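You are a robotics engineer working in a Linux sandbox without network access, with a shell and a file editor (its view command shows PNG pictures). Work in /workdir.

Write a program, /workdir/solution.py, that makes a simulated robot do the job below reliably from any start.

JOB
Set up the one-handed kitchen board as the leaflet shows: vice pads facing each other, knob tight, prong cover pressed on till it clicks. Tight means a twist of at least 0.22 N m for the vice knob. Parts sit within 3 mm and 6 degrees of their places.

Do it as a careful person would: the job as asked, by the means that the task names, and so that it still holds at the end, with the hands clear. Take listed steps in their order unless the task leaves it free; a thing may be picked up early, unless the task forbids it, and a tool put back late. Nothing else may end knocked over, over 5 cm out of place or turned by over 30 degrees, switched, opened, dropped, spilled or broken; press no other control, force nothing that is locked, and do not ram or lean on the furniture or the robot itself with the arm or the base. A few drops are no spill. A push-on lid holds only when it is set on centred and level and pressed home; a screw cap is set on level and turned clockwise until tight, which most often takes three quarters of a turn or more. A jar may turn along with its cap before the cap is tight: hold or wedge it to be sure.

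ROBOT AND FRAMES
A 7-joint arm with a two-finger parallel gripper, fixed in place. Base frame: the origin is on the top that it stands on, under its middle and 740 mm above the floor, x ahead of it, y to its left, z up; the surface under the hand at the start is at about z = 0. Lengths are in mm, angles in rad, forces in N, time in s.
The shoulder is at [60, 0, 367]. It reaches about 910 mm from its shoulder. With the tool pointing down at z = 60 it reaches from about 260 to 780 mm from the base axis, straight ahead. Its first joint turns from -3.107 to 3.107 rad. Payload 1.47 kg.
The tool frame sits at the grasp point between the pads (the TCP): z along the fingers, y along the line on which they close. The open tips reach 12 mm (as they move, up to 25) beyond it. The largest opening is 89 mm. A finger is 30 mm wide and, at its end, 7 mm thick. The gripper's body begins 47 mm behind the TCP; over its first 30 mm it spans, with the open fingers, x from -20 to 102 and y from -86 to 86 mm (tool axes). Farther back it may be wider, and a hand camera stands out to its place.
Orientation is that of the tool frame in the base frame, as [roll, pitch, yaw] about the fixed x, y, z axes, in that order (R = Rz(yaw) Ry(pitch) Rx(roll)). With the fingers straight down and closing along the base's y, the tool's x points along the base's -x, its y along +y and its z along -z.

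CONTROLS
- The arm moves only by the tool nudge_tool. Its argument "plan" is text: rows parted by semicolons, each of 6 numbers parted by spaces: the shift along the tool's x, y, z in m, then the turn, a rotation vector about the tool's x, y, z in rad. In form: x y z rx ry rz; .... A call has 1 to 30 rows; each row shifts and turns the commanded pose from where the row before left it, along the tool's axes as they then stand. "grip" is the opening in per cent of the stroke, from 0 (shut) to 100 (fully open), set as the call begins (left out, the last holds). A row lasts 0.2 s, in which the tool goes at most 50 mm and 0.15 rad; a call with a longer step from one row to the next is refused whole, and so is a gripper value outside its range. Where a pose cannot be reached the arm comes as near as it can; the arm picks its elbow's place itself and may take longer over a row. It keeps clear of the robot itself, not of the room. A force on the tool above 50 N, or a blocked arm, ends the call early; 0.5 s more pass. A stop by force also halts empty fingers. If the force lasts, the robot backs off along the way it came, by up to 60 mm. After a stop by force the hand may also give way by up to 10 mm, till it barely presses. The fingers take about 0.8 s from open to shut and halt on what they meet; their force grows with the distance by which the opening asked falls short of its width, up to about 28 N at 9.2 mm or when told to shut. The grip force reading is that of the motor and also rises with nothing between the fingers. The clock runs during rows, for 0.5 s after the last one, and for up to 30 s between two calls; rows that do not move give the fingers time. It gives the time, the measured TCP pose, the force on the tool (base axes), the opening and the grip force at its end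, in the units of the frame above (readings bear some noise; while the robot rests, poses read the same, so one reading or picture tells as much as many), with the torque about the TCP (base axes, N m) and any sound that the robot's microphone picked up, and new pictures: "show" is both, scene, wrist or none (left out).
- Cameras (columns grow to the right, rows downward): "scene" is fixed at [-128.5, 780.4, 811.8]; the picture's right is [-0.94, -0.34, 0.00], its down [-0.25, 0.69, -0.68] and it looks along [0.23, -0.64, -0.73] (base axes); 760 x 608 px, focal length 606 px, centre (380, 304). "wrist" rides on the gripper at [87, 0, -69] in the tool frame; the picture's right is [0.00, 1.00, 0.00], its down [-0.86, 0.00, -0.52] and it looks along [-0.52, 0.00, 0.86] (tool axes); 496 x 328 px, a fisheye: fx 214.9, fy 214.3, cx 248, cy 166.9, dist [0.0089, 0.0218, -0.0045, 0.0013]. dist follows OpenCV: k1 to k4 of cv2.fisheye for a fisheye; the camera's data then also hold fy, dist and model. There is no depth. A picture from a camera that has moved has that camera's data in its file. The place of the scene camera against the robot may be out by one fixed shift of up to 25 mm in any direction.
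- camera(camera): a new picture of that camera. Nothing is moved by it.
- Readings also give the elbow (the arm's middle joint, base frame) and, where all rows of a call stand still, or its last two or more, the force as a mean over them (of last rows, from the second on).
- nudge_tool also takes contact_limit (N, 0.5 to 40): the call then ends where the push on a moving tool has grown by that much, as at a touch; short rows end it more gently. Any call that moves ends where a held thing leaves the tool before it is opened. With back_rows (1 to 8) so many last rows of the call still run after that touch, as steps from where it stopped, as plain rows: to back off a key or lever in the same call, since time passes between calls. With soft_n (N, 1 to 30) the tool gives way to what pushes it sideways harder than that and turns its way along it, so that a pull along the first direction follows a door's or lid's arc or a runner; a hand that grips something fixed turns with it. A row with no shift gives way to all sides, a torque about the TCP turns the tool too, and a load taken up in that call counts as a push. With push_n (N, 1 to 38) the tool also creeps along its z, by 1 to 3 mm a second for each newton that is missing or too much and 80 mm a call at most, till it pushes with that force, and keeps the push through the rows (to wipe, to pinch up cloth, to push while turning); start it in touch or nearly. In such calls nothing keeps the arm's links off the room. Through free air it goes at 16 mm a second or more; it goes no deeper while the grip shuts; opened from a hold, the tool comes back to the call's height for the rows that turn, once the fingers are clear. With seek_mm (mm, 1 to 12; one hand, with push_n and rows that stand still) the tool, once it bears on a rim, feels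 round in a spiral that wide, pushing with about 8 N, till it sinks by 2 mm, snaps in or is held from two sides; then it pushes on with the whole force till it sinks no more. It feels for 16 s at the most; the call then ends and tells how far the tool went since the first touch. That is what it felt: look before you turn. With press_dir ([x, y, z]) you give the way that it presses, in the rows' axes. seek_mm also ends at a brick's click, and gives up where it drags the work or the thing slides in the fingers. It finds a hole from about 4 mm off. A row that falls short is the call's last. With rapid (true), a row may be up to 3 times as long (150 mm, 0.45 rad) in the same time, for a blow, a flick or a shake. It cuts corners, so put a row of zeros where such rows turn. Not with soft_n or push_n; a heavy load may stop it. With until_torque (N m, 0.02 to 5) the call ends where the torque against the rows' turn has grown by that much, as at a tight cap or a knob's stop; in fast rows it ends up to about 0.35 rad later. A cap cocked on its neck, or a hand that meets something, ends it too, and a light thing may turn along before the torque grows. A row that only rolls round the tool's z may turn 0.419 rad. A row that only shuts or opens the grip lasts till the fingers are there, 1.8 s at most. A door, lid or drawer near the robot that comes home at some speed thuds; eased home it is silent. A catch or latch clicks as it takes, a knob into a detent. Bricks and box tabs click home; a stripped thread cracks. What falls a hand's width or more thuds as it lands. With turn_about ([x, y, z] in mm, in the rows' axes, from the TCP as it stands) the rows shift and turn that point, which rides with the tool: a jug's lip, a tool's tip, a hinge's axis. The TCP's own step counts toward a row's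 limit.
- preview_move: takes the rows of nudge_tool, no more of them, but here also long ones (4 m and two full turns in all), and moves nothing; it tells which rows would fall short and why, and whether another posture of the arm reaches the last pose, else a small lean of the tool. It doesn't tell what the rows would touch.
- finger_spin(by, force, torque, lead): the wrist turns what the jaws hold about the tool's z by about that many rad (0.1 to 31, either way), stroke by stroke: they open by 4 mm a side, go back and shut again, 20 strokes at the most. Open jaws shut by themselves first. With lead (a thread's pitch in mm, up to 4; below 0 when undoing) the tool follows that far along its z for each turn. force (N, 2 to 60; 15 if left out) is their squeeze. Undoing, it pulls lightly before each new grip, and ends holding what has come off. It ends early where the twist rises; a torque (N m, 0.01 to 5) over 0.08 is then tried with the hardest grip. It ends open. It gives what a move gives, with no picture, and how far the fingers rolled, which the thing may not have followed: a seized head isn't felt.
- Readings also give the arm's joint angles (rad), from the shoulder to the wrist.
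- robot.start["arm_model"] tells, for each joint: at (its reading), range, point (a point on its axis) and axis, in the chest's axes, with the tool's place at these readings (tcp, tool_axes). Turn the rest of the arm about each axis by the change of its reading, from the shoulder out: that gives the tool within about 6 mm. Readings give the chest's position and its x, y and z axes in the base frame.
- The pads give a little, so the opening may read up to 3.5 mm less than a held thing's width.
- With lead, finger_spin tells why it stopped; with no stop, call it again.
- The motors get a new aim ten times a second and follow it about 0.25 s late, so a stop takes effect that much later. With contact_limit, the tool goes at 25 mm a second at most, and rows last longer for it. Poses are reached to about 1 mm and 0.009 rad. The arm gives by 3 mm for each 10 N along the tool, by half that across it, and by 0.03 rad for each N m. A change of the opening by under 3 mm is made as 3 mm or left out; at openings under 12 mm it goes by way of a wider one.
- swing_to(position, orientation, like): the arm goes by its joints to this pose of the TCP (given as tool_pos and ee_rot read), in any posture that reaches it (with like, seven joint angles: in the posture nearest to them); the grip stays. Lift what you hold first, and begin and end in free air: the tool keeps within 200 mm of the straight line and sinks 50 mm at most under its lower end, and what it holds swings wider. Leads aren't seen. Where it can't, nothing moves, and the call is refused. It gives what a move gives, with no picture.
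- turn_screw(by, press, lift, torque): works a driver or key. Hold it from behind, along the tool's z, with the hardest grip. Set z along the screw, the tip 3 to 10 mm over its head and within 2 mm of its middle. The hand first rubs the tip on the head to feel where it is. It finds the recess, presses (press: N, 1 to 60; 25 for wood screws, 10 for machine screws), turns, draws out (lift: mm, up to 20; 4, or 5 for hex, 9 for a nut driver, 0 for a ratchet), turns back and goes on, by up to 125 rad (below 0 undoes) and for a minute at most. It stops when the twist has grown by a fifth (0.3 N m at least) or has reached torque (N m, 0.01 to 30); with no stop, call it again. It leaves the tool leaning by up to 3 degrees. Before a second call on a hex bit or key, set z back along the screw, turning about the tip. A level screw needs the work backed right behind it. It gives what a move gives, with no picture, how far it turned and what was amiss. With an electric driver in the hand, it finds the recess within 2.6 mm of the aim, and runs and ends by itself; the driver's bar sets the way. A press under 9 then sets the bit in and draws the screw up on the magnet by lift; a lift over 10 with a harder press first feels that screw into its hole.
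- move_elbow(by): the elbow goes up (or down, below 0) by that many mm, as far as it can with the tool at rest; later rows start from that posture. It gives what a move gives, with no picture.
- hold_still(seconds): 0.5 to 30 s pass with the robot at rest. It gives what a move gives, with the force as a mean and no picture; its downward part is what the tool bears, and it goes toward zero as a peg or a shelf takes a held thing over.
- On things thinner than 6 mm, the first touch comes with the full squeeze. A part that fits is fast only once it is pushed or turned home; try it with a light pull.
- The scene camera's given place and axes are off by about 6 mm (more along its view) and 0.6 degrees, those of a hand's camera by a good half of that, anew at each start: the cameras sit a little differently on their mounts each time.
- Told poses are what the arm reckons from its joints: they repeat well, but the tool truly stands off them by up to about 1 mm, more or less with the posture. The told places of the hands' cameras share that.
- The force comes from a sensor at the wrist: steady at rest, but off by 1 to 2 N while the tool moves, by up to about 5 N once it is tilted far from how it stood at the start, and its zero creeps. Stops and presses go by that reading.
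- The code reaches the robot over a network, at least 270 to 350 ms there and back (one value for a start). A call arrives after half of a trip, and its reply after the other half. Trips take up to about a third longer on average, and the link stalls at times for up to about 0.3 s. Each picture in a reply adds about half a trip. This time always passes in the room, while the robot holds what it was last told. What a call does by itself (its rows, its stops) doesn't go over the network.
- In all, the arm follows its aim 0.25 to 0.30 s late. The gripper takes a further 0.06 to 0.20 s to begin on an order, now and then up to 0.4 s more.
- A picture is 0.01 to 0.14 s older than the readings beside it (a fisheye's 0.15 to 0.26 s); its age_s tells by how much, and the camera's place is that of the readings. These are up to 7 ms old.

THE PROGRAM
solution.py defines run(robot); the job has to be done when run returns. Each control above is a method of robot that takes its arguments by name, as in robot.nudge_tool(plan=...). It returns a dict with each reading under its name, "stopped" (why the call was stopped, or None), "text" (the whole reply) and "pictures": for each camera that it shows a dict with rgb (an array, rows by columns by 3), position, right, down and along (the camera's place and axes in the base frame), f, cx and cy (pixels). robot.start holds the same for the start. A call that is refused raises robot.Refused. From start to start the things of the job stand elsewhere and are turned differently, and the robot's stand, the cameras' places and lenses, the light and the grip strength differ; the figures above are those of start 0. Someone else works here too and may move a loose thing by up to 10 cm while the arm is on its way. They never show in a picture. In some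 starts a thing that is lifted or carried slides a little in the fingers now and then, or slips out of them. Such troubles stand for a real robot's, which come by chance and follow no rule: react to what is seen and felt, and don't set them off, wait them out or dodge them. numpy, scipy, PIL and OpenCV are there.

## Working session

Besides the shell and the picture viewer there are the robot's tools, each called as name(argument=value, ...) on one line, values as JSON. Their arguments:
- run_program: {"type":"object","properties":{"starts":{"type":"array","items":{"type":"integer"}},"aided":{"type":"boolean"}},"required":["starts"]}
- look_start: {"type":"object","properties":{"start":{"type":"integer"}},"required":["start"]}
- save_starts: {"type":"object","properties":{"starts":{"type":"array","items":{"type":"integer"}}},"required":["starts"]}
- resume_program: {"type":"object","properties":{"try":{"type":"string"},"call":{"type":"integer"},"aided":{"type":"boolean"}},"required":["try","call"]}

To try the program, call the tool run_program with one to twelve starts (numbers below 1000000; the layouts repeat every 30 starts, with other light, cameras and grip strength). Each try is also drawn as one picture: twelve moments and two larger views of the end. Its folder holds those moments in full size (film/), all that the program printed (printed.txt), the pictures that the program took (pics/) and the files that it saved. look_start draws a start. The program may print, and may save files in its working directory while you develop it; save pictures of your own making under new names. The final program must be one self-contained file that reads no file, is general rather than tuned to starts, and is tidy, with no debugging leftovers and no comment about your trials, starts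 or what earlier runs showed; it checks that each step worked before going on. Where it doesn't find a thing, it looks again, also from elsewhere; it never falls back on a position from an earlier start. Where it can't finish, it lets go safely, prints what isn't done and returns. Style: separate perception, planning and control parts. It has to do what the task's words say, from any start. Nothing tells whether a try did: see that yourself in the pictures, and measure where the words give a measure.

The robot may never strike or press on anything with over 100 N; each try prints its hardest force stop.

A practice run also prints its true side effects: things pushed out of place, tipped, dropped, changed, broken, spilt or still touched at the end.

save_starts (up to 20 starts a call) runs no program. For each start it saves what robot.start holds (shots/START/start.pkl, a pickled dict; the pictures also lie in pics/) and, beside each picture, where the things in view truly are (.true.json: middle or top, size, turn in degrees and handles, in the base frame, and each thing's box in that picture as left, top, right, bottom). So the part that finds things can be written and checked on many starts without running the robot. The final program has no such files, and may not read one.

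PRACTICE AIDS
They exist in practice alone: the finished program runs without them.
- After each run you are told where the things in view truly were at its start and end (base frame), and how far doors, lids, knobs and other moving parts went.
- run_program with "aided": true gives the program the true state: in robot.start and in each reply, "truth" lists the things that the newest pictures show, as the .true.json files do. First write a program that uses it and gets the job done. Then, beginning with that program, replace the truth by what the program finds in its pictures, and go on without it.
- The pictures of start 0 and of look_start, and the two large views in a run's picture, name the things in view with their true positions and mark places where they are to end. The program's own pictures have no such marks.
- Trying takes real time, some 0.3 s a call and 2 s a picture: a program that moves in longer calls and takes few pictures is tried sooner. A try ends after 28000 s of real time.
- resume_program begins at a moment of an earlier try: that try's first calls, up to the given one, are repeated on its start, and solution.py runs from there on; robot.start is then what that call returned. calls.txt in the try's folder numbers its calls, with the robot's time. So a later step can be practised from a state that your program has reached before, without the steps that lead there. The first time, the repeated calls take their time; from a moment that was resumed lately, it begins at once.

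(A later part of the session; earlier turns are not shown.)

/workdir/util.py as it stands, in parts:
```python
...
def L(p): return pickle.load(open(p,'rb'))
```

View /workdir/v/a.png

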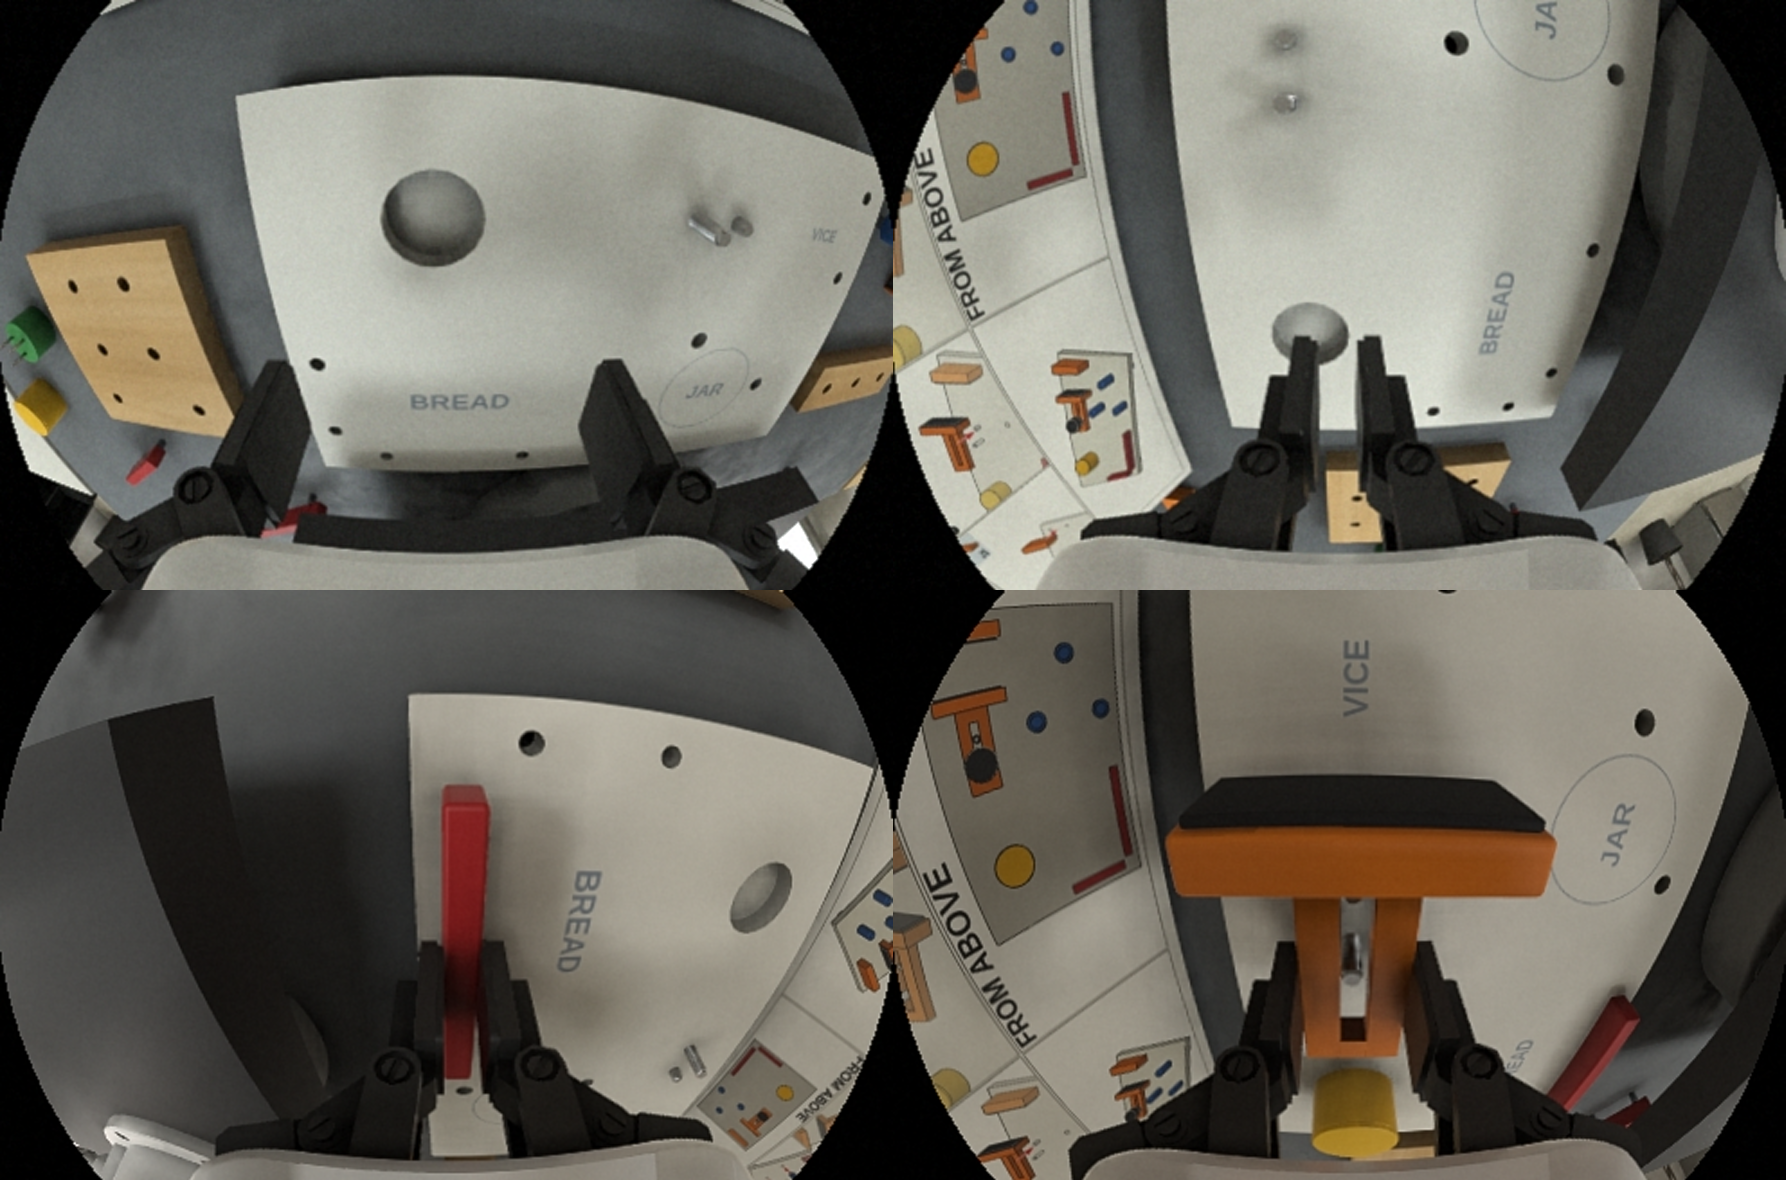

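View /workdir/v/b.png

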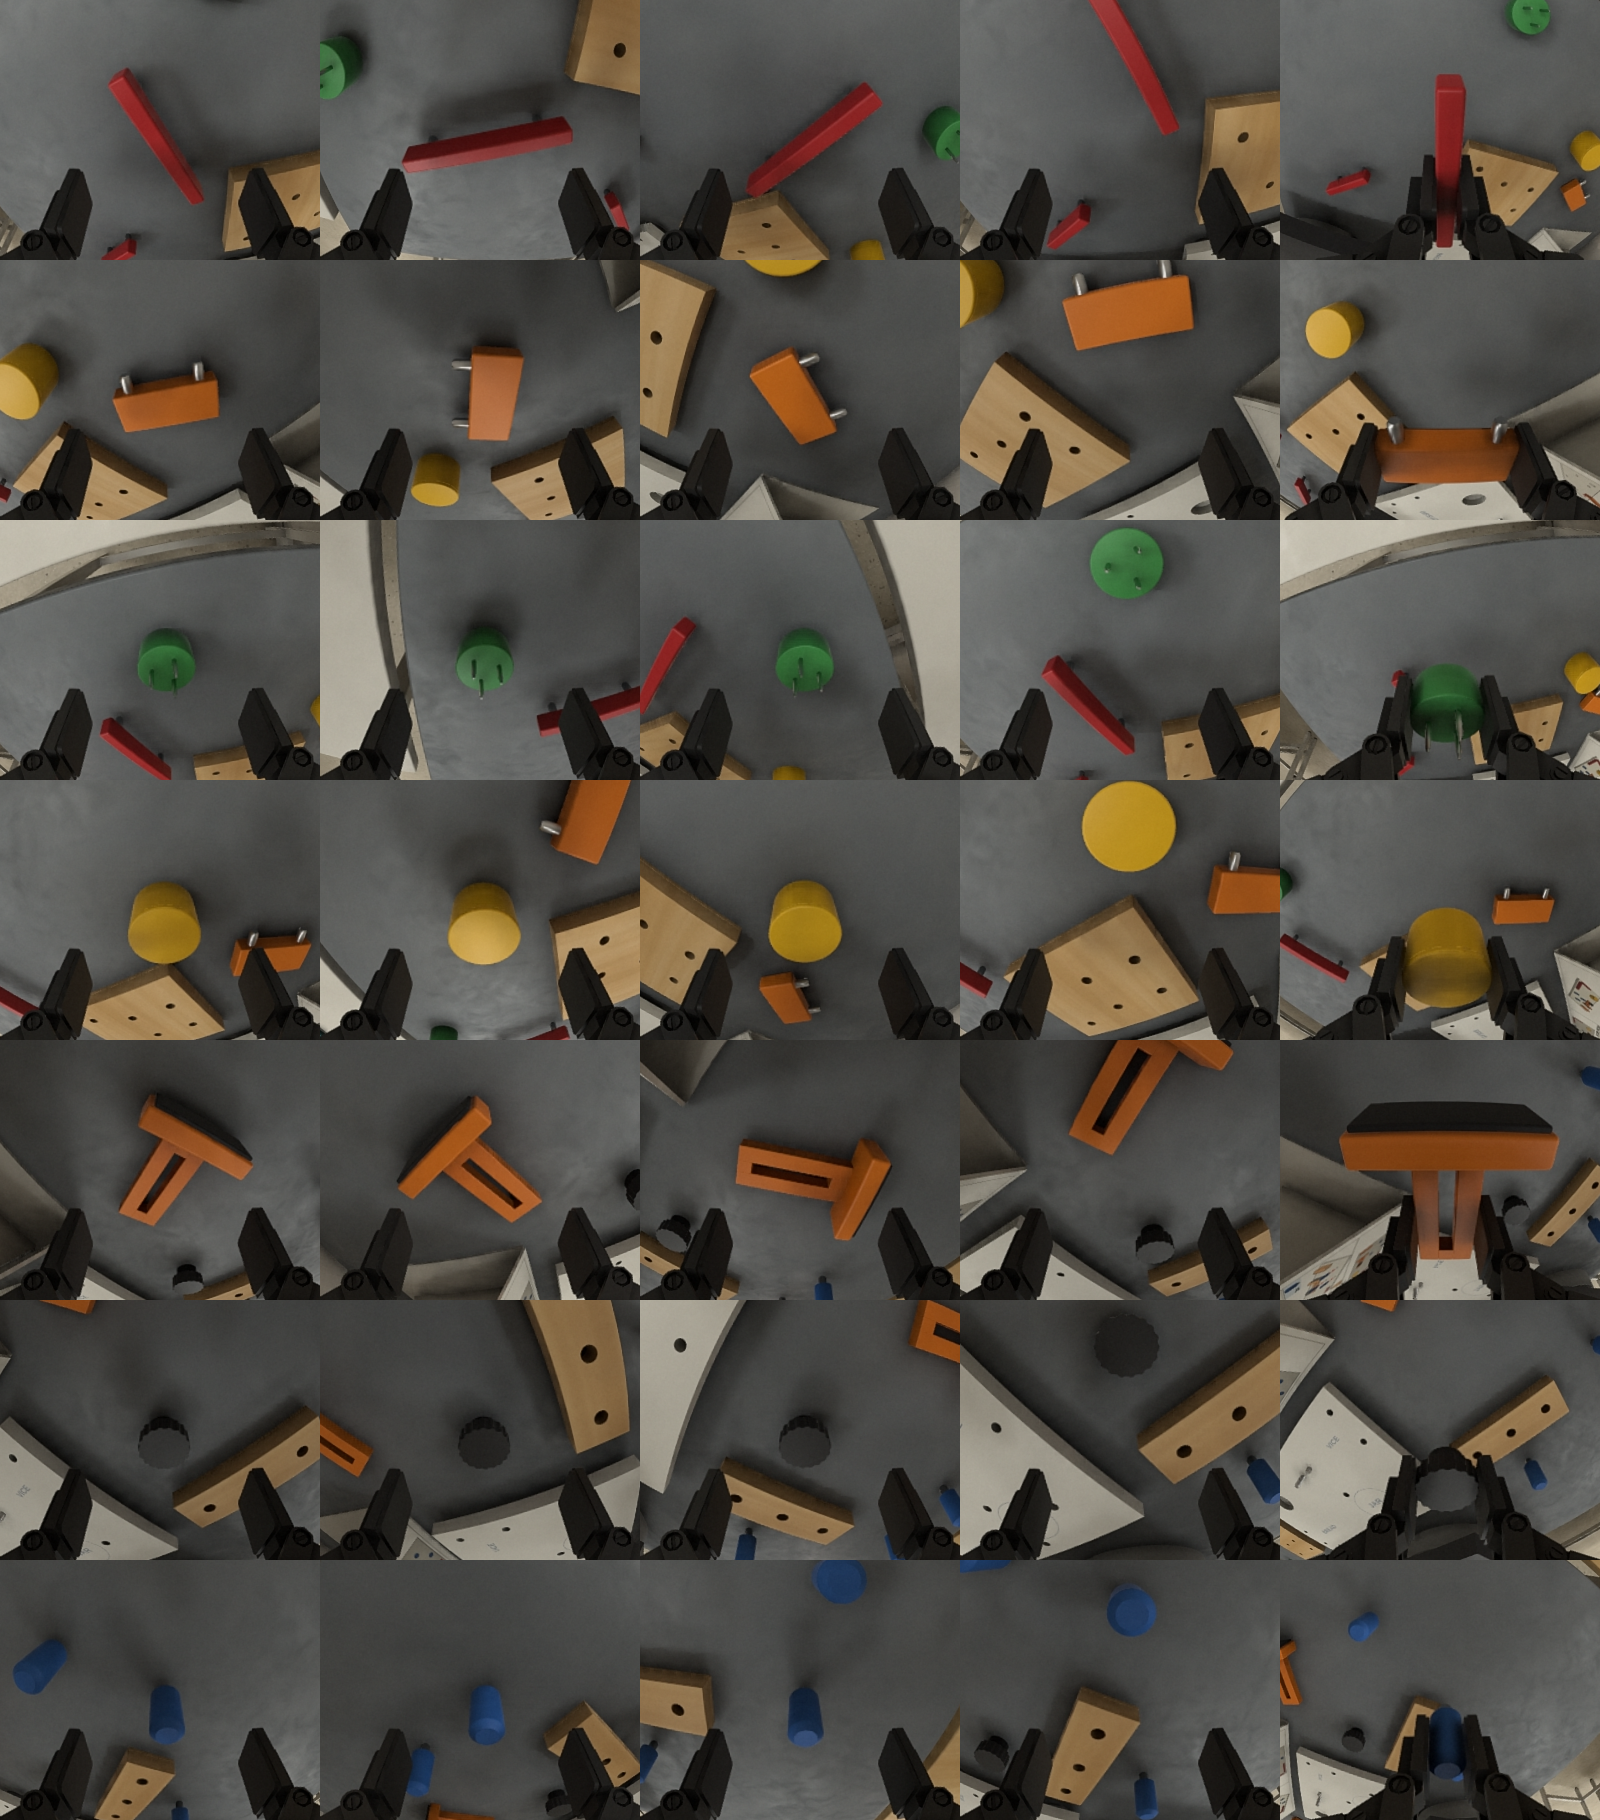

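```bash
mkdir -p /workdir/src && cd /workdir && cat > src/a_geometry.py <<'E'
"""Set up the one-handed kitchen board as its leaflet shows.

Lengths are in mm and angles in rad; a pose is a 4 x 4 matrix in the base frame.
The file runs from geometry and models over perception and planning to control.
"""
import itertools

import cv2
import numpy as np
from scipy.spatial.transform import Rotation

# =============================================================================
# Geometry
# =============================================================================

PI = np.pi
EX, EY, UP = np.eye(3)


def unit(v):
    v = np.asarray(v, float)
    return v / np.maximum(np.linalg.norm(v, axis=-1, keepdims=True), 1e-12)


def rot(vector):
    """Rotation matrices for rotation vectors."""
    vector = np.asarray(vector, float)
    return Rotation.from_rotvec(vector.reshape(-1, 3)).as_matrix().reshape(vector.shape + (3,))


def rotvec(matrix):
    return Rotation.from_matrix(matrix.reshape(-1, 3, 3)).as_rotvec().reshape(matrix.shape[:-1])


def about(axis, angle):
    """Rotation matrices about one axis, for any array of angles."""
    return rot(np.asarray(angle, float)[..., None] * axis)


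def frame(position=(0, 0, 0), axes=np.eye(3)):
    position, axes = np.asarray(position, float), np.asarray(axes, float)
    pose = np.zeros(np.broadcast_shapes(position.shape[:-1], axes.shape[:-2]) + (4, 4))
    pose[..., :3, :3], pose[..., :3, 3], pose[..., 3, 3] = axes, position, 1
    return pose


def inverse(pose):
    axes = np.swapaxes(pose[..., :3, :3], -1, -2)
    return frame(-(axes @ pose[..., :3, 3:])[..., 0], axes)


def carry(pose, points):
    """Points (n, 3) given in the frames of poses (..., 4, 4), as (..., n, 3)."""
    return points @ np.swapaxes(pose[..., :3, :3], -1, -2) + pose[..., None, :3, 3]


def shifted(pose, by):
    return frame(pose[..., :3, 3] + by, pose[..., :3, :3])


def nudged(pose, step):
    """The pose shifted by step[:3] and turned on the spot by step[3:6], in outer axes."""
    step = np.asarray(step, float)
    return frame(pose[..., :3, 3] + step[..., :3], rot(step[..., 3:6]) @ pose[..., :3, :3])


def offset(pose, origin):
    """The step that nudges origin into pose."""
    turn = rotvec(pose[..., :3, :3] @ np.swapaxes(origin[..., :3, :3], -1, -2))
    return np.concatenate([pose[..., :3, 3] - origin[..., :3, 3], turn], -1)


def swing_onto(a, b):
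    """The smallest rotation that takes direction a to direction b."""
    axis = np.cross(a, b)
    if np.linalg.norm(axis) < 1e-9:
        axis = np.cross(a, EX if abs(a[0]) < 0.9 else EY)
    return rot(unit(axis) * np.arctan2(np.linalg.norm(np.cross(a, b)), np.dot(a, b)))


def spread(half, step):
    """Middles of the equal cells, no longer than step, that fill -half..half."""
    n = max(1, int(np.ceil(2 * half / step)))
    return (np.arange(n) + 0.5) * 2 * half / n - half


class Solid:
    """A box, or a cylinder about its own z, with a colour and a radius on its edges."""

    def __init__(self, pose, half, round_=False, colour=None, fillet=0.0):
        self.pose, self.half = pose, np.asarray(half, float)
        self.round, self.colour, self.fillet = round_, colour, fillet

    def moved(self, pose):
        return Solid(pose @ self.pose, self.half, self.round, self.colour, self.fillet)

    def grown(self, by):
        return Solid(self.pose, self.half + by, self.round, self.colour, self.fillet)

    def local(self, points):
        return (points - self.pose[:3, 3]) @ self.pose[:3, :3]

    def distance(self, points):
        """Signed distance of points from the surface."""
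        p = np.abs(self.local(points))
        if self.round:
            gaps = [np.hypot(p[..., 0], p[..., 1]) - self.half[0], p[..., 2] - self.half[2]]
        else:
            gaps = [p[..., k] - self.half[k] for k in range(3)]
        outside = np.sqrt(sum(np.maximum(g, 0) ** 2 for g in gaps))
        return outside + np.minimum(np.maximum.reduce(gaps), 0)

    def hit(self, origin, rays):
        """Distance along unit rays to the surface; infinite for a miss."""
        o, d = self.local(origin), rays @ self.pose[:3, :3]
        d = np.where(np.abs(d) < 1e-9, 1e-9, d)
        a, b = (-self.half - o) / d, (self.half - o) / d
        near, far = np.minimum(a, b).max(-1), np.maximum(a, b).min(-1)
        if self.round:
            flat = (d[..., :2] ** 2).sum(-1)
            middle = -(o[..., :2] * d[..., :2]).sum(-1) / flat
            chord = middle ** 2 - ((o[..., :2] ** 2).sum(-1) - self.half[0] ** 2) / flat
            root = np.sqrt(np.maximum(chord, 0))
            near = np.where(chord > 0, np.maximum(near, middle - root), np.inf)
            far = np.minimum(far, middle + root)
        return np.where((near < far) & (near > 0), near, np.inf)

    def reach(self, directions):
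        """How far the solid extends along unit directions."""
        d = np.abs(directions @ self.pose[:3, :3])
        if self.round:
            extent = np.hypot(d[..., 0], d[..., 1]) * self.half[0] + d[..., 2] * self.half[2]
        else:
            extent = d @ self.half
        return directions @ self.pose[:3, 3] + extent

    def ring(self, step):
        angle = spread(PI, min(step / self.half[0], PI / 3))
        return np.stack([np.cos(angle), np.sin(angle), 0 * angle], 1)

    def patches(self, step):
        """Middles, normals and areas of small patches that tile the surface."""
        h, faces = self.half, []
        for k, sign in itertools.product([2] if self.round else range(3), (-1, 1)):
            i, j, normal = (k + 1) % 3, (k + 2) % 3, sign * np.eye(3)[k]
            a, b = np.meshgrid(spread(h[i], step), spread(h[j], step))
            p = np.outer(a, np.eye(3)[i]) + np.outer(b, np.eye(3)[j]) + normal * h[k]
            area = 4 * h[i] * h[j] / len(p)
            if self.round:
                p = p[np.hypot(p[:, 0], p[:, 1]) < h[0]]
            faces.append((p, np.tile(normal, (len(p), 1)), np.full(len(p), area)))
        if self.round:
            ring, levels = self.ring(step), spread(h[2], step)
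            area = np.full(len(ring), 4 * PI * h[0] * h[2] / len(ring) / len(levels))
            faces += [(ring * h[0] + z * UP, ring, area) for z in levels]
        points, normals, areas = (np.concatenate(column) for column in zip(*faces))
        return carry(self.pose, points), normals @ self.pose[:3, :3].T, areas

    def edges(self, step, eye=None):
        """Points and tangents along the edges, with a cylinder's two outlines as eye sees them."""
        h, lines = self.half, []
        if self.round:
            ring = self.ring(step)
            lines += [(ring * h[0] + z * UP, np.cross(UP, ring)) for z in (-h[2], h[2])]
            x, y, _ = (0, 0, 0) if eye is None else self.local(eye)
            if np.hypot(x, y) > h[0]:
                z = spread(h[2], step)
                for side in (-1, 1):
                    radial = about(UP, np.arctan2(y, x) + side * np.arccos(h[0] / np.hypot(x, y)))[:, 0]
                    lines.append((radial * h[0] + np.outer(z, UP), np.tile(UP, (len(z), 1))))
        else:
            for k, a, b in itertools.product(range(3), (-1, 1), (-1, 1)):
                along, t = np.eye(3)[k], spread(h[k], step)
                lines.append((np.roll([0, a, b], k) * h + np.outer(t, along), np.tile(along, (len(t), 1))))
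        points, tangents = (np.concatenate(column) for column in zip(*lines))
        return carry(self.pose, points), tangents @ self.pose[:3, :3].T

    def cloud(self, step):
        """Points all over the surface, edges and corners included."""
        points = [self.patches(step)[0], self.edges(step)[0]]
        if not self.round:
            points.append(carry(self.pose, np.array(list(itertools.product((-1, 1), repeat=3))) * self.half))
        return np.concatenate(points)


def box(x, y, z, colour=None, fillet=0.0):
    """A box from its ranges along x, y and z."""
    ranges = np.array([x, y, z], float)
    return Solid(frame(ranges.mean(1)), np.ptp(ranges, axis=1) / 2, False, colour, fillet)


def cylinder(diameter, z, colour=None, at=(0, 0), fillet=0.0):
    half = (diameter / 2, diameter / 2, (z[1] - z[0]) / 2)
    return Solid(frame((*at, np.mean(z))), half, True, colour, fillet)


def placed(solids, pose):
    return [solid.moved(pose) for solid in solids]


def first_hit(solids, origin, rays):
    """Distance to the nearest solid along each ray, and that solid's index (-1 for none)."""
    depths = np.stack([solid.hit(origin, rays) for solid in solids] + [np.full(rays.shape[:-1], 1e6)])
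    index = depths.argmin(0)
    return depths.min(0), np.where(index == len(solids), -1, index)


def clearance(solids, points, limit=60.0):
    """Distance of each point from the nearest solid, up to a limit."""
    nearest = np.full(points.shape[:-1], limit, float)
    if points.size:
        low, high = points.reshape(-1, 3).min(0), points.reshape(-1, 3).max(0)
        for solid in solids:
            if (solid.reach(np.eye(3)) > low - limit).all() and (solid.reach(-np.eye(3)) > -high - limit).all():
                nearest = np.minimum(nearest, solid.distance(points))
    return nearest


E
cat > src/b_robot.py <<'E'
# =============================================================================
# Model of the robot
# =============================================================================

SHOULDER = np.array([60.0, 0.0, 367.0])
UPPER_ARM = np.array([52.5, 0.0, 293.0])
FOREARM = np.array([-77.5, 0.0, 342.5])
WRIST_OFFSET, HAND_LENGTH = 76.0, 247.0
JOINT_LOW = np.array([-3.054, -2.025, -3.054, -0.052, -3.054, -1.658, -3.054])
JOINT_HIGH = np.array([3.054, 2.059, 3.054, 3.159, 3.054, 3.107, 3.054])
TOOL_FLIP = np.diag([-1.0, -1.0, 1.0])
FULL_OPENING = 88.7
PAD_HALF_WIDTH, PAD_LENGTH = 15.0, 38.0

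PLATE = box((-140, 140), (-140, 210), (70, 100))
COLUMN = cylinder(126, (100, 425), at=(60, 0))
POLE = cylinder(70, (100, 1500), at=(-100, 170))
STAND = [PLATE, COLUMN, POLE, cylinder(110, (100, 112), at=(-100, 170))]


def tip_depth(opening):
    """How far the finger tips reach beyond the TCP."""
    return np.sqrt(55.0 ** 2 - (opening / 2 - 9) ** 2) - 30.0


def finger_solids(opening):
    tip, y = tip_depth(opening), opening / 2
    steps = [((y, y + 7.5), (tip - 20, tip)), ((y, y + 12), (tip - 36, tip - 20)),
             ((y, y + 19), (tip - 50, tip - 36)), ((y - 2, y + 36), (tip - 72, tip - 50))]
    return [box((-PAD_HALF_WIDTH, PAD_HALF_WIDTH), side * np.array(ys), zs)
            for side in (-1, 1) for ys, zs in steps]


def hand_solids(opening):
    """The gripper with its fingers and its camera, in the tool frame."""
    knuckles = max(62.0, opening / 2 + 42)
    return finger_solids(opening) + [
        box((-20, 20), (-knuckles, knuckles), (-90, -47)),
        box((-38, 38), (-60, 60), (-160, -80)),
        box((-65, -38), (-30, 30), (-180, -105)),
        Solid(frame((93, 0, -79), about(EY, -0.544)), (14, 14, 14)),
        box((38, 108), (-12, 12), (-175, -95)),
        cylinder(96, (-HAND_LENGTH, -160))]


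def link_frames(q):
    """Elbow, wrist and tool frames for joint angles (..., 7)."""
    q = np.asarray(q, float)
    upper = about(UP, q[..., 0]) @ about(EY, q[..., 1]) @ about(UP, q[..., 2])
    elbow = frame(SHOULDER + upper @ UPPER_ARM, upper @ about(EY, q[..., 3]))
    wrist = elbow @ frame(FOREARM, about(UP, q[..., 4]) @ about(EY, q[..., 5]))
    return elbow, wrist, wrist @ frame((-WRIST_OFFSET, 0, HAND_LENGTH), about(UP, q[..., 6]) @ TOOL_FLIP)


def tool_pose(q):
    return link_frames(q)[2]


def solve_arm(tool, last):
    """Joint angles (n, 2 m, 7) for tool poses (n, 4, 4) and angles (n, m) of the last joint.

    Each angle of the last joint leaves two places for the elbow. NaN marks no solution.
    """
    last = np.concatenate([last, last], 1)
    branch = np.repeat([1.0, -1.0], last.shape[1] // 2)
    wrist = (tool[:, :3, :3] @ TOOL_FLIP)[:, None] @ about(UP, -last)
    span = tool[:, None, :3, 3] - HAND_LENGTH * wrist[..., 2] + WRIST_OFFSET * wrist[..., 0] - SHOULDER
    a, b = np.linalg.norm(UPPER_ARM), np.linalg.norm(FOREARM)
    bend = ((span ** 2).sum(-1) - a * a - b * b) / (2 * a * b)
    q4 = np.arccos(np.clip(bend, -1, 1)) + np.arctan2(*UPPER_ARM[::2]) - np.arctan2(*FOREARM[::2])
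    inner = UPPER_ARM + about(EY, q4) @ FOREARM
    lead = np.arctan2(inner[..., 0], inner[..., 2])
    line, hinge = unit(span), wrist[..., 1]
    along = (line * hinge).sum(-1)
    across = unit(hinge - along[..., None] * line)
    c = -along / np.tan(q4 - lead) / np.sqrt(np.maximum(1 - along ** 2, 1e-9))
    s = branch * np.sqrt(np.maximum(1 - c * c, 0))
    ahead = c[..., None] * across + s[..., None] * np.cross(line, across)
    y = np.cross(line, ahead)
    z = np.cos(lead)[..., None] * line - np.sin(lead)[..., None] * ahead
    x = np.cross(y, z)
    sign = np.where(x[..., 2] < 0, 1.0, -1.0)
    rest = np.swapaxes(np.stack([x, y, z], -1) @ about(EY, q4), -1, -2) @ wrist
    q = np.stack([np.arctan2(sign * z[..., 1], sign * z[..., 0]), sign * np.arccos(np.clip(z[..., 2], -1, 1)),
                  np.arctan2(sign * y[..., 2], -sign * x[..., 2]), q4,
                  np.arctan2(-rest[..., 0, 1], rest[..., 1, 1]),
                  np.arctan2(-rest[..., 2, 0], rest[..., 2, 2]), last], -1)
    q[(np.abs(bend) > 1) | (np.abs(c) > 1)] = np.nan
    return q


E
cat > t1.py <<'E'
exec(open('src/a_geometry.py').read()+open('src/b_robot.py').read())
from util import L
import time
np.set_printoptions(suppress=True,precision=3,linewidth=170)
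for i in range(0,30,3):
    s=L(f'shots/{i}/start.pkl'); q=np.array(s['joint angles'])
    T=frame(s['tool_pos'],Rotation.from_euler('xyz',s['ee_rot']).as_matrix())
    print(offset(tool_pose(q),T),s['chest position'],solve_arm(T[None],q[None,6:])[0]-q if i==0 else '')
rng=np.random.default_rng(0); q=rng.uniform(JOINT_LOW,JOINT_HIGH,(500,7)); T=tool_pose(q)
t=time.time(); Q=solve_arm(T,np.tile(np.linspace(-3,3,48),(500,1))); print(time.time()-t)
ok=~np.isnan(Q[...,0]); i=np.nonzero(ok)[0]; print(ok.mean(),abs(offset(tool_pose(Q[ok]),T[i])).max(0))
E
python t1.py; cat runs/011_start7/calls.txt | tail -30; tail -20 runs/011_start7/printed.txt | cut -c1-330
```

```text
[-0.458  0.366 -0.01   0.     0.     0.002] [0.1, 0.0, 367.2] [[-3.012 -2.084 -0.133  0.     3.034 -3.991  0.   ]
 [-0.003 -0.     0.001  0.     0.     0.     0.   ]]
[ 0.028 -0.204 -0.307  0.001  0.001 -0.002] [-0.0, -0.1, 367.1] 
[ 0.464  0.372  0.367  0.002  0.    -0.   ] [-0.1, 0.1, 367.0] 
[-0.077 -0.244 -0.497 -0.001  0.    -0.001] [0.1, -0.0, 367.1] 
[-0.01   0.222 -0.316  0.    -0.    -0.001] [0.1, 0.1, 367.1] 
[ 0.311 -0.191  0.017 -0.001  0.001 -0.002] [-0.1, -0.0, 367.0] 
[-0.249 -0.408 -0.312  0.     0.     0.001] [0.1, -0.0, 367.1] 
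[-0.189  0.14   0.156  0.001  0.002 -0.   ] [-0.0, -0.0, 367.0] 
[-0.322  0.198 -0.289 -0.     0.     0.001] [0.0, 0.1, 366.9] 
[ 0.056 -0.221 -0.511 -0.002 -0.    -0.   ] [-0.0, -0.1, 367.0] 
0.07361531257629395
0.6192916666666667 [0. 0. 0. 0. 0. 0.]
184 124.7 s nudge_tool
185 129.5 s nudge_tool
186 132.3 s nudge_tool
187 134.6 s nudge_tool
188 137.0 s nudge_tool
189 138.0 s nudge_tool
190 140.4 s swing_to
191 142.8 s nudge_tool
192 144.2 s nudge_tool
193 146.3 s nudge_tool
194 148.9 s nudge_tool
195 151.0 s swing_to
196 152.4 s nudge_tool
197 153.4 s nudge_tool
198 154.4 s nudge_tool
199 160.6 s nudge_tool
200 162.9 s nudge_tool
201 165.3 s nudge_tool
202 167.7 s nudge_tool
203 170.1 s nudge_tool
204 172.5 s nudge_tool
205 174.8 s nudge_tool
206 176.4 s nudge_tool
207 177.4 s nudge_tool
208 180.5 s swing_to
209 182.9 s nudge_tool
210 184.3 s nudge_tool
211 186.2 s nudge_tool
212 187.2 s nudge_tool
213 190.0 s nudge_tool
Traceback (most recent call last):
  File "solution.py", line 111, in run
    sw(a,[350,300,330],down(pi)); sw(a,[350,-110,330],down(pi))
    ~~^^^^^^^^^^^^^^^^^^^^^^^^^^
  File "solution.py", line 83, in sw
    def sw(a,p,R): a.swing(p,R); a.cmd=(np.array(p,float),R)
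                   ~~~~~~~^^^^^
  File "solution.py", line 52, in swing
    s.r=s.rb.swing_to(position=list(p),orientation=list(Rot.from_matrix(R).as_euler('xyz')),like=list(q)); s.log('swing',p,R)
        ~~~~~~~~~~~~~^^^^^^^^^^^^^^^^^^^^^^^^^^^^^^^^^^^^^^^^^^^^^^^^^^^^^^^^^^^^^^^^^^^^^^^^^^^^^^^^^^^^
Refused: it found no way there; nothing moved
```

```bash
cd /workdir && cat > src/f_motion.py <<'E'
# =============================================================================
# Planning: postures and paths
# =============================================================================

TABLE = box((-2000, 2000), (-2000, 2000), (-200, 0))
FOREARM_BALLS = np.array([(0, 0, 0, 90), (-60, 0, 50, 75), (-77, 0, 130, 60), (-77, 0, 210, 55), (-77, 0, 280, 60)])
WRIST_BALLS = np.array([(0, 0, 0, 62), (-76, 0, 0, 52), (-76, 0, 60, 50)])


def hand_cloud(opening):
    """Points on the hand's surface, closer together on the fingers."""
    solids = hand_solids(opening)
    return np.concatenate([s.cloud(10 if s.pose[2, 3] > -40 else 30) for s in solids])


def arm_clearance(q, obstacles):
    """Least distance of the arm's links from the obstacles and from its own stand."""
    elbow, wrist, _ = link_frames(q)
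    centres = np.concatenate([carry(elbow, FOREARM_BALLS[:, :3]), carry(wrist, WRIST_BALLS[:, :3])], -2)
    radii = np.r_[FOREARM_BALLS[:, 3], WRIST_BALLS[:, 3]]
    return (clearance(obstacles + STAND + [TABLE], centres, 140) - radii).min(-1)


def posture_cost(q, obstacles):
    """Low for an upright arm that is far from its joint limits; infinite for one that cannot be used."""
    cost = np.full(q.shape[:-1], np.inf)
    slack = np.minimum(q - JOINT_LOW, JOINT_HIGH - q)
    usable = (slack.min(-1) > 0.04) & (q[..., 3] > 0.5) & (q[..., 1] < 1.6) & (q[..., 5] > -1.35) & (q[..., 5] < 2.3)
    if usable.any():
        q, slack = q[usable], slack[usable]
        elbow, wrist, _ = link_frames(q)
        gap = arm_clearance(q, obstacles)
        value = (4 * elbow[:, 2, 1] ** 2 + 0.3 * q[:, 2] ** 2 + 0.12 * np.abs(q[:, 4]) ** 3
                 + 12 * (np.maximum(0.35 - slack, 0) ** 2).sum(-1) + 6 * np.maximum(0.85 - q[:, 3], 0) ** 2
                 + (np.maximum(25 - gap, 0) / 25) ** 2)
        cost[usable] = np.where((gap > 0) & (elbow[:, 2, 3] > wrist[:, 2, 3]), value, np.inf)
    return cost


def best_postures(tools, obstacles, near=None, pull=1.0):
    """The cheapest posture and its cost for each tool pose, drawn towards the postures near."""
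    last = np.tile(np.linspace(-2.95, 2.95, 40), (len(tools), 1))
    rows = np.arange(len(tools))
    for width in (0.15, 0.03, None):
        q = solve_arm(tools, last)
        cost = posture_cost(q, obstacles)
        if near is not None:
            cost = cost + pull * np.nan_to_num(((q - np.asarray(near)[..., None, :]) ** 2).sum(-1))
        pick = cost.argmin(1)
        if width is None:
            return q[rows, pick], cost[rows, pick]
        last = last[rows, pick % last.shape[1], None] + np.linspace(-width, width, 7)


def between(a, b, step):
    """Postures from a (left out) to b, no joint moving by more than its step."""
    n = max(1, int(np.ceil((np.abs(b - a) / step).max())))
    return a + np.outer(np.arange(1, n + 1) / n, b - a)


def plan_path(start, goal, cloud, obstacles, margin=22.0):
    """Postures that lead the hand (cloud, in the tool frame) clear of everything, or None."""
    solids = obstacles + STAND + [TABLE]

    def gaps(q):
        tools = tool_pose(q)
        hand = clearance(solids, carry(tools, cloud), margin + 1).min(-1)
        return np.minimum(hand, arm_clearance(q, obstacles) + 10), tools[:, :3, 3]

    end_gaps, ends = gaps(np.array([start, goal]))

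    def clear(q):
        gap, places = gaps(q)
        away = np.linalg.norm(places[:, None] - ends, axis=-1)
        return (gap >= np.minimum(margin, (end_gaps - 3 + 0.15 * away).min(-1))).all()

    rng = np.random.default_rng(0)
    n = 500
    vias = start + np.stack([rng.uniform(0, 0.4, n), rng.uniform(0.6, 1, n)], 1)[..., None] * (goal - start)
    bend = rng.normal(size=(n, 1, 2)) * 0.7 + rng.normal(size=(n, 2, 2)) * 0.5
    bend *= rng.uniform(0.05, 0.8, (n, 1, 1))
    bend[0] = 0
    vias[..., 1] += bend[..., 0]
    vias[..., 3] += bend[..., 1]
    vias[..., 5] -= bend.sum(-1) * np.cos(vias[..., 4])
    routes = np.concatenate([np.tile(start, (n, 1, 1)), vias, np.tile(goal, (n, 1, 1))], 1)
    routes = routes[((vias > JOINT_LOW + 0.03) & (vias < JOINT_HIGH - 0.03)).all((1, 2)) | (np.arange(n) == 0)]
    lengths = np.linalg.norm(np.diff(routes, axis=1)[..., :6], axis=-1).sum(1)
    for route in routes[np.argsort(lengths)]:
        legs = list(zip(route, route[1:]))
        if clear(route[1:3]) and all(clear(between(a, b, 0.05)) for a, b in legs):
            return [goal] if np.ptp(lengths) and np.array_equal(route, routes[0]) else list(route[1:])
    return None


def aim_camera(eye, heading, lean):
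    """Tool pose with its camera at eye, on the side of the heading, and the fingers leaning that way."""
    axes = about(UP, heading) @ about(EY, -lean) @ np.diag([1.0, -1.0, -1.0])
    return frame(eye - axes @ CAMERA_IN_TOOL, axes)


E
cat >> src/b_robot.py <<'E'
CAMERA_IN_TOOL = np.array([87.0, 0.0, -69.0])


E
cat > t1.py <<'E'
from util import L
s=L('shots/3/start.pkl'); c=s['pictures']['wrist']
print({k:v for k,v in c.items() if k!='rgb'}); print(s['text']); print(s.keys())
r=L('runs/007_start7/K0.pkl'); print(r['text']); print([t for t in r['truth'] if 'knob' in t['name']])
E
python t1.py
```

```text
{'position': array([430.4, 130.1, 325.2]), 'right': array([ 8.e-04,  1.e+00, -6.e-04]), 'down': array([ 8.551e-01, -2.000e-04,  5.185e-01]), 'along': array([ 0.5185, -0.0009, -0.8551]), 'f': 214.9, 'cx': 248.0, 'cy': 166.9, 'fy': 214.3, 'dist': array([ 0.0089,  0.0218, -0.0045,  0.0013]), 'model': 'fisheye', 'age_s': 0.169}
t: 0.0
tool_pos: [518.0, 130.1, 256.0]
ee_rot: [-3.141, 0.0, 3.141]
ft_force: [0.0, 0.0, 0.0]
moment: [0.0, 0.0, 0.0]
grip_width: 88.8
gripper_force: 0.0
joint angles: [-1.04, 0.627, 1.485, 2.086, -0.709, 1.112, -2.351]
elbow: [194.0, -124.9, 601.9]
chest position: [-0.0, -0.1, 367.1]
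chest axes: [[1.0, 0.0, 0.0], [0.0, 1.0, 0.0], [0.0, 0.0, 1.0]]
dict_keys(['stopped', 'text', 't', 'tool_pos', 'ee_rot', 'ft_force', 'moment', 'grip_width', 'gripper_force', 'joint angles', 'elbow', 'chest position', 'chest axes', 'pictures', 'arm_model'])
t: 222.9
tool_pos: [301.9, -211.9, 74.8]
ee_rot: [3.141, -0.002, -0.721]
ft_force: [0.4, -0.2, 0.2]
mean force: [0.38, -0.1, 0.13]
moment: [0.04, 0.06, 0.01]
grip_width: 88.9
gripper_force: 0.1
joint angles: [-0.7, 0.192, -0.016, 2.768, 0.016, 0.178, -0.01]
elbow: [142.1, -70.1, 645.0]
joints allow a turn about the tool's z of: [3.84, -3.84]
chest position: [0.0, 0.0, 367.0]
chest axes: [[1.0, 0.0, 0.0], [0.0, 1.0, 0.0], [0.0, 0.0, 1.0]]
[{'name': 'vice knob', 'centre': [302.0, -212.0, 14.0], 'size': [36.0, 36.0, 27.0], 'yaw': -34.0, 'tilt': 0, 'foot_top_z': [0.0, 27.0]}]
```

```bash
cd /workdir && cat > src/h_arm.py <<'E'
# =============================================================================
# Control: the arm
# =============================================================================

class Setback(Exception):
    """A move did not go as planned; the step looks again and starts anew."""


class Arm:
    """The robot's controls in terms of poses in the base frame."""

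    STILL = np.zeros(6)
    SWING_STEP = np.array([0.9, 0.6, 0.7, 0.6, 0.8, 0.7, 1.6])

    def __init__(self, robot):
        self.robot = robot
        self.take(robot.start)

    def take(self, reply):
        self.reply = reply
        self.pose = frame(reply['tool_pos'], Rotation.from_euler('xyz', reply['ee_rot']).as_matrix())
        self.joints = np.array(reply['joint angles'], float)
        self.force = np.array(reply.get('mean force', reply['ft_force']), float)
        self.moment = np.array(reply['moment'], float)
        self.opening = float(np.clip(reply['grip_width'], 0, FULL_OPENING))

    def said(self, *words):
        return any(word in self.reply['text'] for word in words)

    @property
    def cut_short(self):
        return bool(self.reply.get('stopped')) or self.said('stopped in', 'out of reach')

    def rows_to(self, target, step, turn=0.12):
        """Rows for a straight move from the present pose."""
        change = offset(target, self.pose)
        n = int(max(1, np.ceil(np.linalg.norm(change[:3]) / step), np.ceil(np.linalg.norm(change[3:]) / turn)))
        axes = nudged(self.pose, np.outer(np.arange(n) / n, change))[:, :3, :3]
        return list(np.hstack([change[:3] @ axes / 1000, change[3:] @ axes]) / n)

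    @staticmethod
    def text(rows):
        return ';'.join(' '.join('%.6f' % value for value in row) for row in rows)

    def run(self, rows, **options):
        """Run rows; False where they were cut short."""
        for first in range(0, len(rows), 30):
            self.take(self.robot.nudge_tool(plan=self.text(rows[first:first + 30]), **options))
            if self.cut_short:
                return False
        return True

    def line(self, target, step=20.0, **options):
        return self.run(self.rows_to(target, step), **options)

    def can_reach(self, target):
        return 'fall short' not in self.robot.preview_move(plan=self.text(self.rows_to(target, 10)[:30]))['text']

    def grip(self, opening):
        self.run([self.STILL], grip=float(np.clip(100 * opening / 89, 0, 100)))

    def swing(self, q, splits=2):
        pose = tool_pose(q)
        try:
            self.take(self.robot.swing_to(position=pose[:3, 3].tolist(), like=q.tolist(),
                                          orientation=Rotation.from_matrix(pose[:3, :3]).as_euler('xyz').tolist()))
        except self.robot.Refused:
            if not splits:
                raise Setback('the arm refused a swing') from None
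            self.swing((self.joints + q) / 2, splits - 1)
            self.swing(q, splits - 1)
        if np.linalg.norm(self.pose[:3, 3] - pose[:3, 3]) > 8:
            raise Setback('a swing ended early')

    def follow(self, path):
        for corner in path:
            for q in between(self.joints, corner, self.SWING_STEP):
                self.swing(q)

    def picture(self):
        self.run([self.STILL], show='wrist')
        return self.reply['pictures']['wrist']


E
cat > dev_collect.py <<'E'
import pickle
def truth_solids(T):
    out=[]
    for t in T.values():
        P=frame((*t['centre'][:2],0),about(UP,np.radians(t['yaw']))); sx,sy,sz=t['size']
        if 'leaflet' in t['name']:
            out.append(Solid(frame((0,-sy/2,0),about(EX,-0.47))@frame((0,100,150)),(sx/2,100,150)).moved(P))
    return out
def run(robot):
    arm=Arm(robot); views=[]; T={}
    def shot(tag):
        arm.picture(); r=dict(arm.reply); r['tag']=tag; views.append(r)
        for t in r.get('truth',[]): T[t['name'],tuple(np.round(np.array(t['centre'])/20))]=t
    def go(pose,obst,q=None):
        if q is None:
            q,c=best_postures(pose[None],obst); q=q[0]
            if not np.isfinite(c[0]): print('no posture'); return False
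        path=plan_path(arm.joints,q,hand_cloud(88),obst)
        if path is None: print('no path'); return False
        arm.follow(path); print(len(path),np.abs(arm.joints-q).max().round(3),end=' | '); return True
    arm.line(shifted(arm.pose,(0,0,max(0,380-arm.pose[2,3]))),40)
    low=[box((-2000,2000),(-2000,2000),(0,275))]
    az=np.radians([90,55,20,-15,-50,-85,-120])
    if arm.pose[1,3]<0: az=az[::-1]
    for a in az:
        go(aim_camera(np.array([60+480*np.cos(a),480*np.sin(a),520]),a,0.47),low); shot('survey')
    B=[t for t in T.values() if 'board' in t['name']][0]
    obst=truth_solids(T)+[box((-2000,2000),(-2000,2000),(0,70))]
    c=np.array(B['centre'][:2])-(60,0); r=np.linalg.norm(c); a=np.arctan2(c[1],c[0]); c=c/r*max(r,250)+(60,0)
    for z,ks in ((200,(-2.4,-.8,.8,2.4)),(130,(2.4,.8,-.8,-2.4))):
        for k in ks:
            if go(frame((*c,z),about(UP,a+k)@np.diag([1.,-1,-1])),obst): shot('board')
    pickle.dump((views,list(T.values())),open('views.pkl','wb')); print('t',arm.reply['t'],len(T))
E
cat src/a_geometry.py src/b_robot.py src/f_motion.py src/h_arm.py dev_collect.py > solution.py; python -c "import solution"
```

```text
(no output)
```

run_program(starts=[3,2], aided=true)

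```text
start 3: the program ran to its end; ended at 79 s after 45 calls; force stops 0; side effects: none; picture: runs/014_start3/film.png
truly, at the start (base frame, mm): long bread guard middle [86.0, 563.0, 17.0], turned -45.0 degrees; short bread guard middle [38.0, 358.0, 17.0], turned -167.0 degrees; prong holder middle [223.0, 666.0, 23.0], turned -167.0 degrees; fixed vice jaw middle [435.0, 461.0, 10.0], turned 146.0 degrees; sliding vice jaw middle [459.0, -111.0, 17.0], turned -58.0 degrees; jar peg middle [369.0, -23.0, 27.0], turned 115.0 degrees; jar peg middle [144.0, -263.0, 27.0], turned -106.0 degrees; jar peg middle [320.0, -66.0, 27.0], turned 80.0 degrees; prong cover middle [293.0, 615.0, 19.0], turned -162.0 degrees; vice knob middle [276.0, -261.0, 14.0], turned -155.0 degrees; leaflet middle [569.0, 190.0, 133.0], turned -90.0 degrees; one-handed kitchen board middle [290.0, 190.0, 26.0], turned -90.0 degrees
truly, at the end (base frame, mm): long bread guard middle [86.0, 563.0, 17.0], turned -45.0 degrees; short bread guard middle [38.0, 358.0, 17.0], turned -167.0 degrees; prong holder middle [223.0, 666.0, 23.0], turned -167.0 degrees; fixed vice jaw middle [435.0, 461.0, 10.0], turned 146.0 degrees; sliding vice jaw middle [459.0, -111.0, 17.0], turned -58.0 degrees; jar peg middle [369.0, -23.0, 27.0], turned 115.0 degrees; jar peg middle [144.0, -263.0, 27.0], turned -106.0 degrees; jar peg middle [320.0, -66.0, 27.0], turned 80.0 degrees; prong cover middle [293.0, 615.0, 19.0], turned -162.0 degrees; one-handed kitchen board middle [290.0, 190.0, 26.0], turned -90.0 degrees; leaflet middle [569.0, 190.0, 133.0], turned -90.0 degrees; parts block middle [215.0, -95.0, 10.0], turned -90.0 degrees; parts block middle [265.0, 490.0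, 10.0], turned -90.0 degrees
3 0.034 | 1 0.015 | 1 0.009 | 1 0.009 | 3 0.003 | 1 0.005 | 1 0.053 | 1 0.042 | 1 0.016 | 1 0.004 | 1 0.015 | 1 0.031 | 1 0.044 | 1 0.109 | 1 0.059 | t 78.6 14

start 2: the program ran to its end; ended at 69 s after 38 calls; force stops 0; side effects: none; picture: runs/014_start2/film.png
truly, at the start (base frame, mm): long bread guard middle [379.0, 5.0, 20.0], turned 32.0 degrees; short bread guard middle [261.0, 164.0, 17.0], turned 37.0 degrees; prong holder middle [252.0, 235.0, 23.0], turned 85.0 degrees; fixed vice jaw middle [101.0, -168.0, 10.0], turned 168.0 degrees; sliding vice jaw middle [304.0, -561.0, 17.0], turned 140.0 degrees; jar peg middle [175.0, -552.0, 11.0], turned -109.0 degrees; jar peg middle [197.0, -793.0, 27.0], turned -55.0 degrees; jar peg middle [126.0, -695.0, 27.0], turned 117.0 degrees; prong cover middle [515.0, 107.0, 19.0], turned 57.0 degrees; vice knob middle [434.0, -554.0, 14.0], turned 88.0 degrees; leaflet middle [542.0, -287.0, 133.0], turned -88.0 degrees; one-handed kitchen board middle [290.0, -310.0, 26.0], turned -90.0 degrees; parts block middle [262.0, 40.0, 10.0], turned -96.0 degrees
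truly, at the end (base frame, mm): long bread guard middle [379.0, 5.0, 20.0], turned 32.0 degrees; short bread guard middle [261.0, 164.0, 17.0], turned 37.0 degrees; prong holder middle [252.0, 235.0, 23.0], turned 85.0 degrees; fixed vice jaw middle [101.0, -168.0, 10.0], turned 168.0 degrees; sliding vice jaw middle [304.0, -561.0, 17.0], turned 140.0 degrees; jar peg middle [175.0, -552.0, 11.0], turned -109.0 degrees; jar peg middle [197.0, -793.0, 27.0], turned -55.0 degrees; jar peg middle [126.0, -695.0, 27.0], turned 117.0 degrees; prong cover middle [515.0, 107.0, 19.0], turned 57.0 degrees; vice knob middle [434.0, -554.0, 14.0], turned 88.0 degrees; one-handed kitchen board middle [290.0, -310.0, 26.0], turned -90.0 degrees; leaflet middle [542.0, -287.0, 133.0], turned -88.0 degrees; parts block middle [106.0, -566.0, 10.0], turned -108.0 degrees; parts block middle [262.0, 40.0, 10.0], turned -96.0 degrees
1 0.047 | 1 0.006 | 1 0.009 | 1 0.006 | 1 0.01 | 1 0.022 | 1 0.039 | 1 0.056 | 1 0.173 | 1 0.026 | 1 0.16 | 1 0.08 | 1 0.042 | 1 0.036 | 1 0.141 | t 68.9 15
```

```bash
cd /workdir && sed -i 's/arm.follow(path); print(len(path).*; return True/arm.follow(path); return True/' dev_collect.py && cat src/a_geometry.py src/b_robot.py src/f_motion.py src/h_arm.py dev_collect.py > solution.py
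cat > t1.py <<'E'
from util import *
import sys
V,T=L(sys.argv[1]+'/views.pkl')
ims=[v['pictures']['wrist']['rgb'][...,::-1] for v in V]+[np.zeros((328,496,3),np.uint8)]*4
cv2.imwrite('v/a.png',np.vstack([np.hstack(ims[4*r:4*r+4]) for r in range(4)]))
E
python t1.py runs/014_start2
```

```text
(no output)
```

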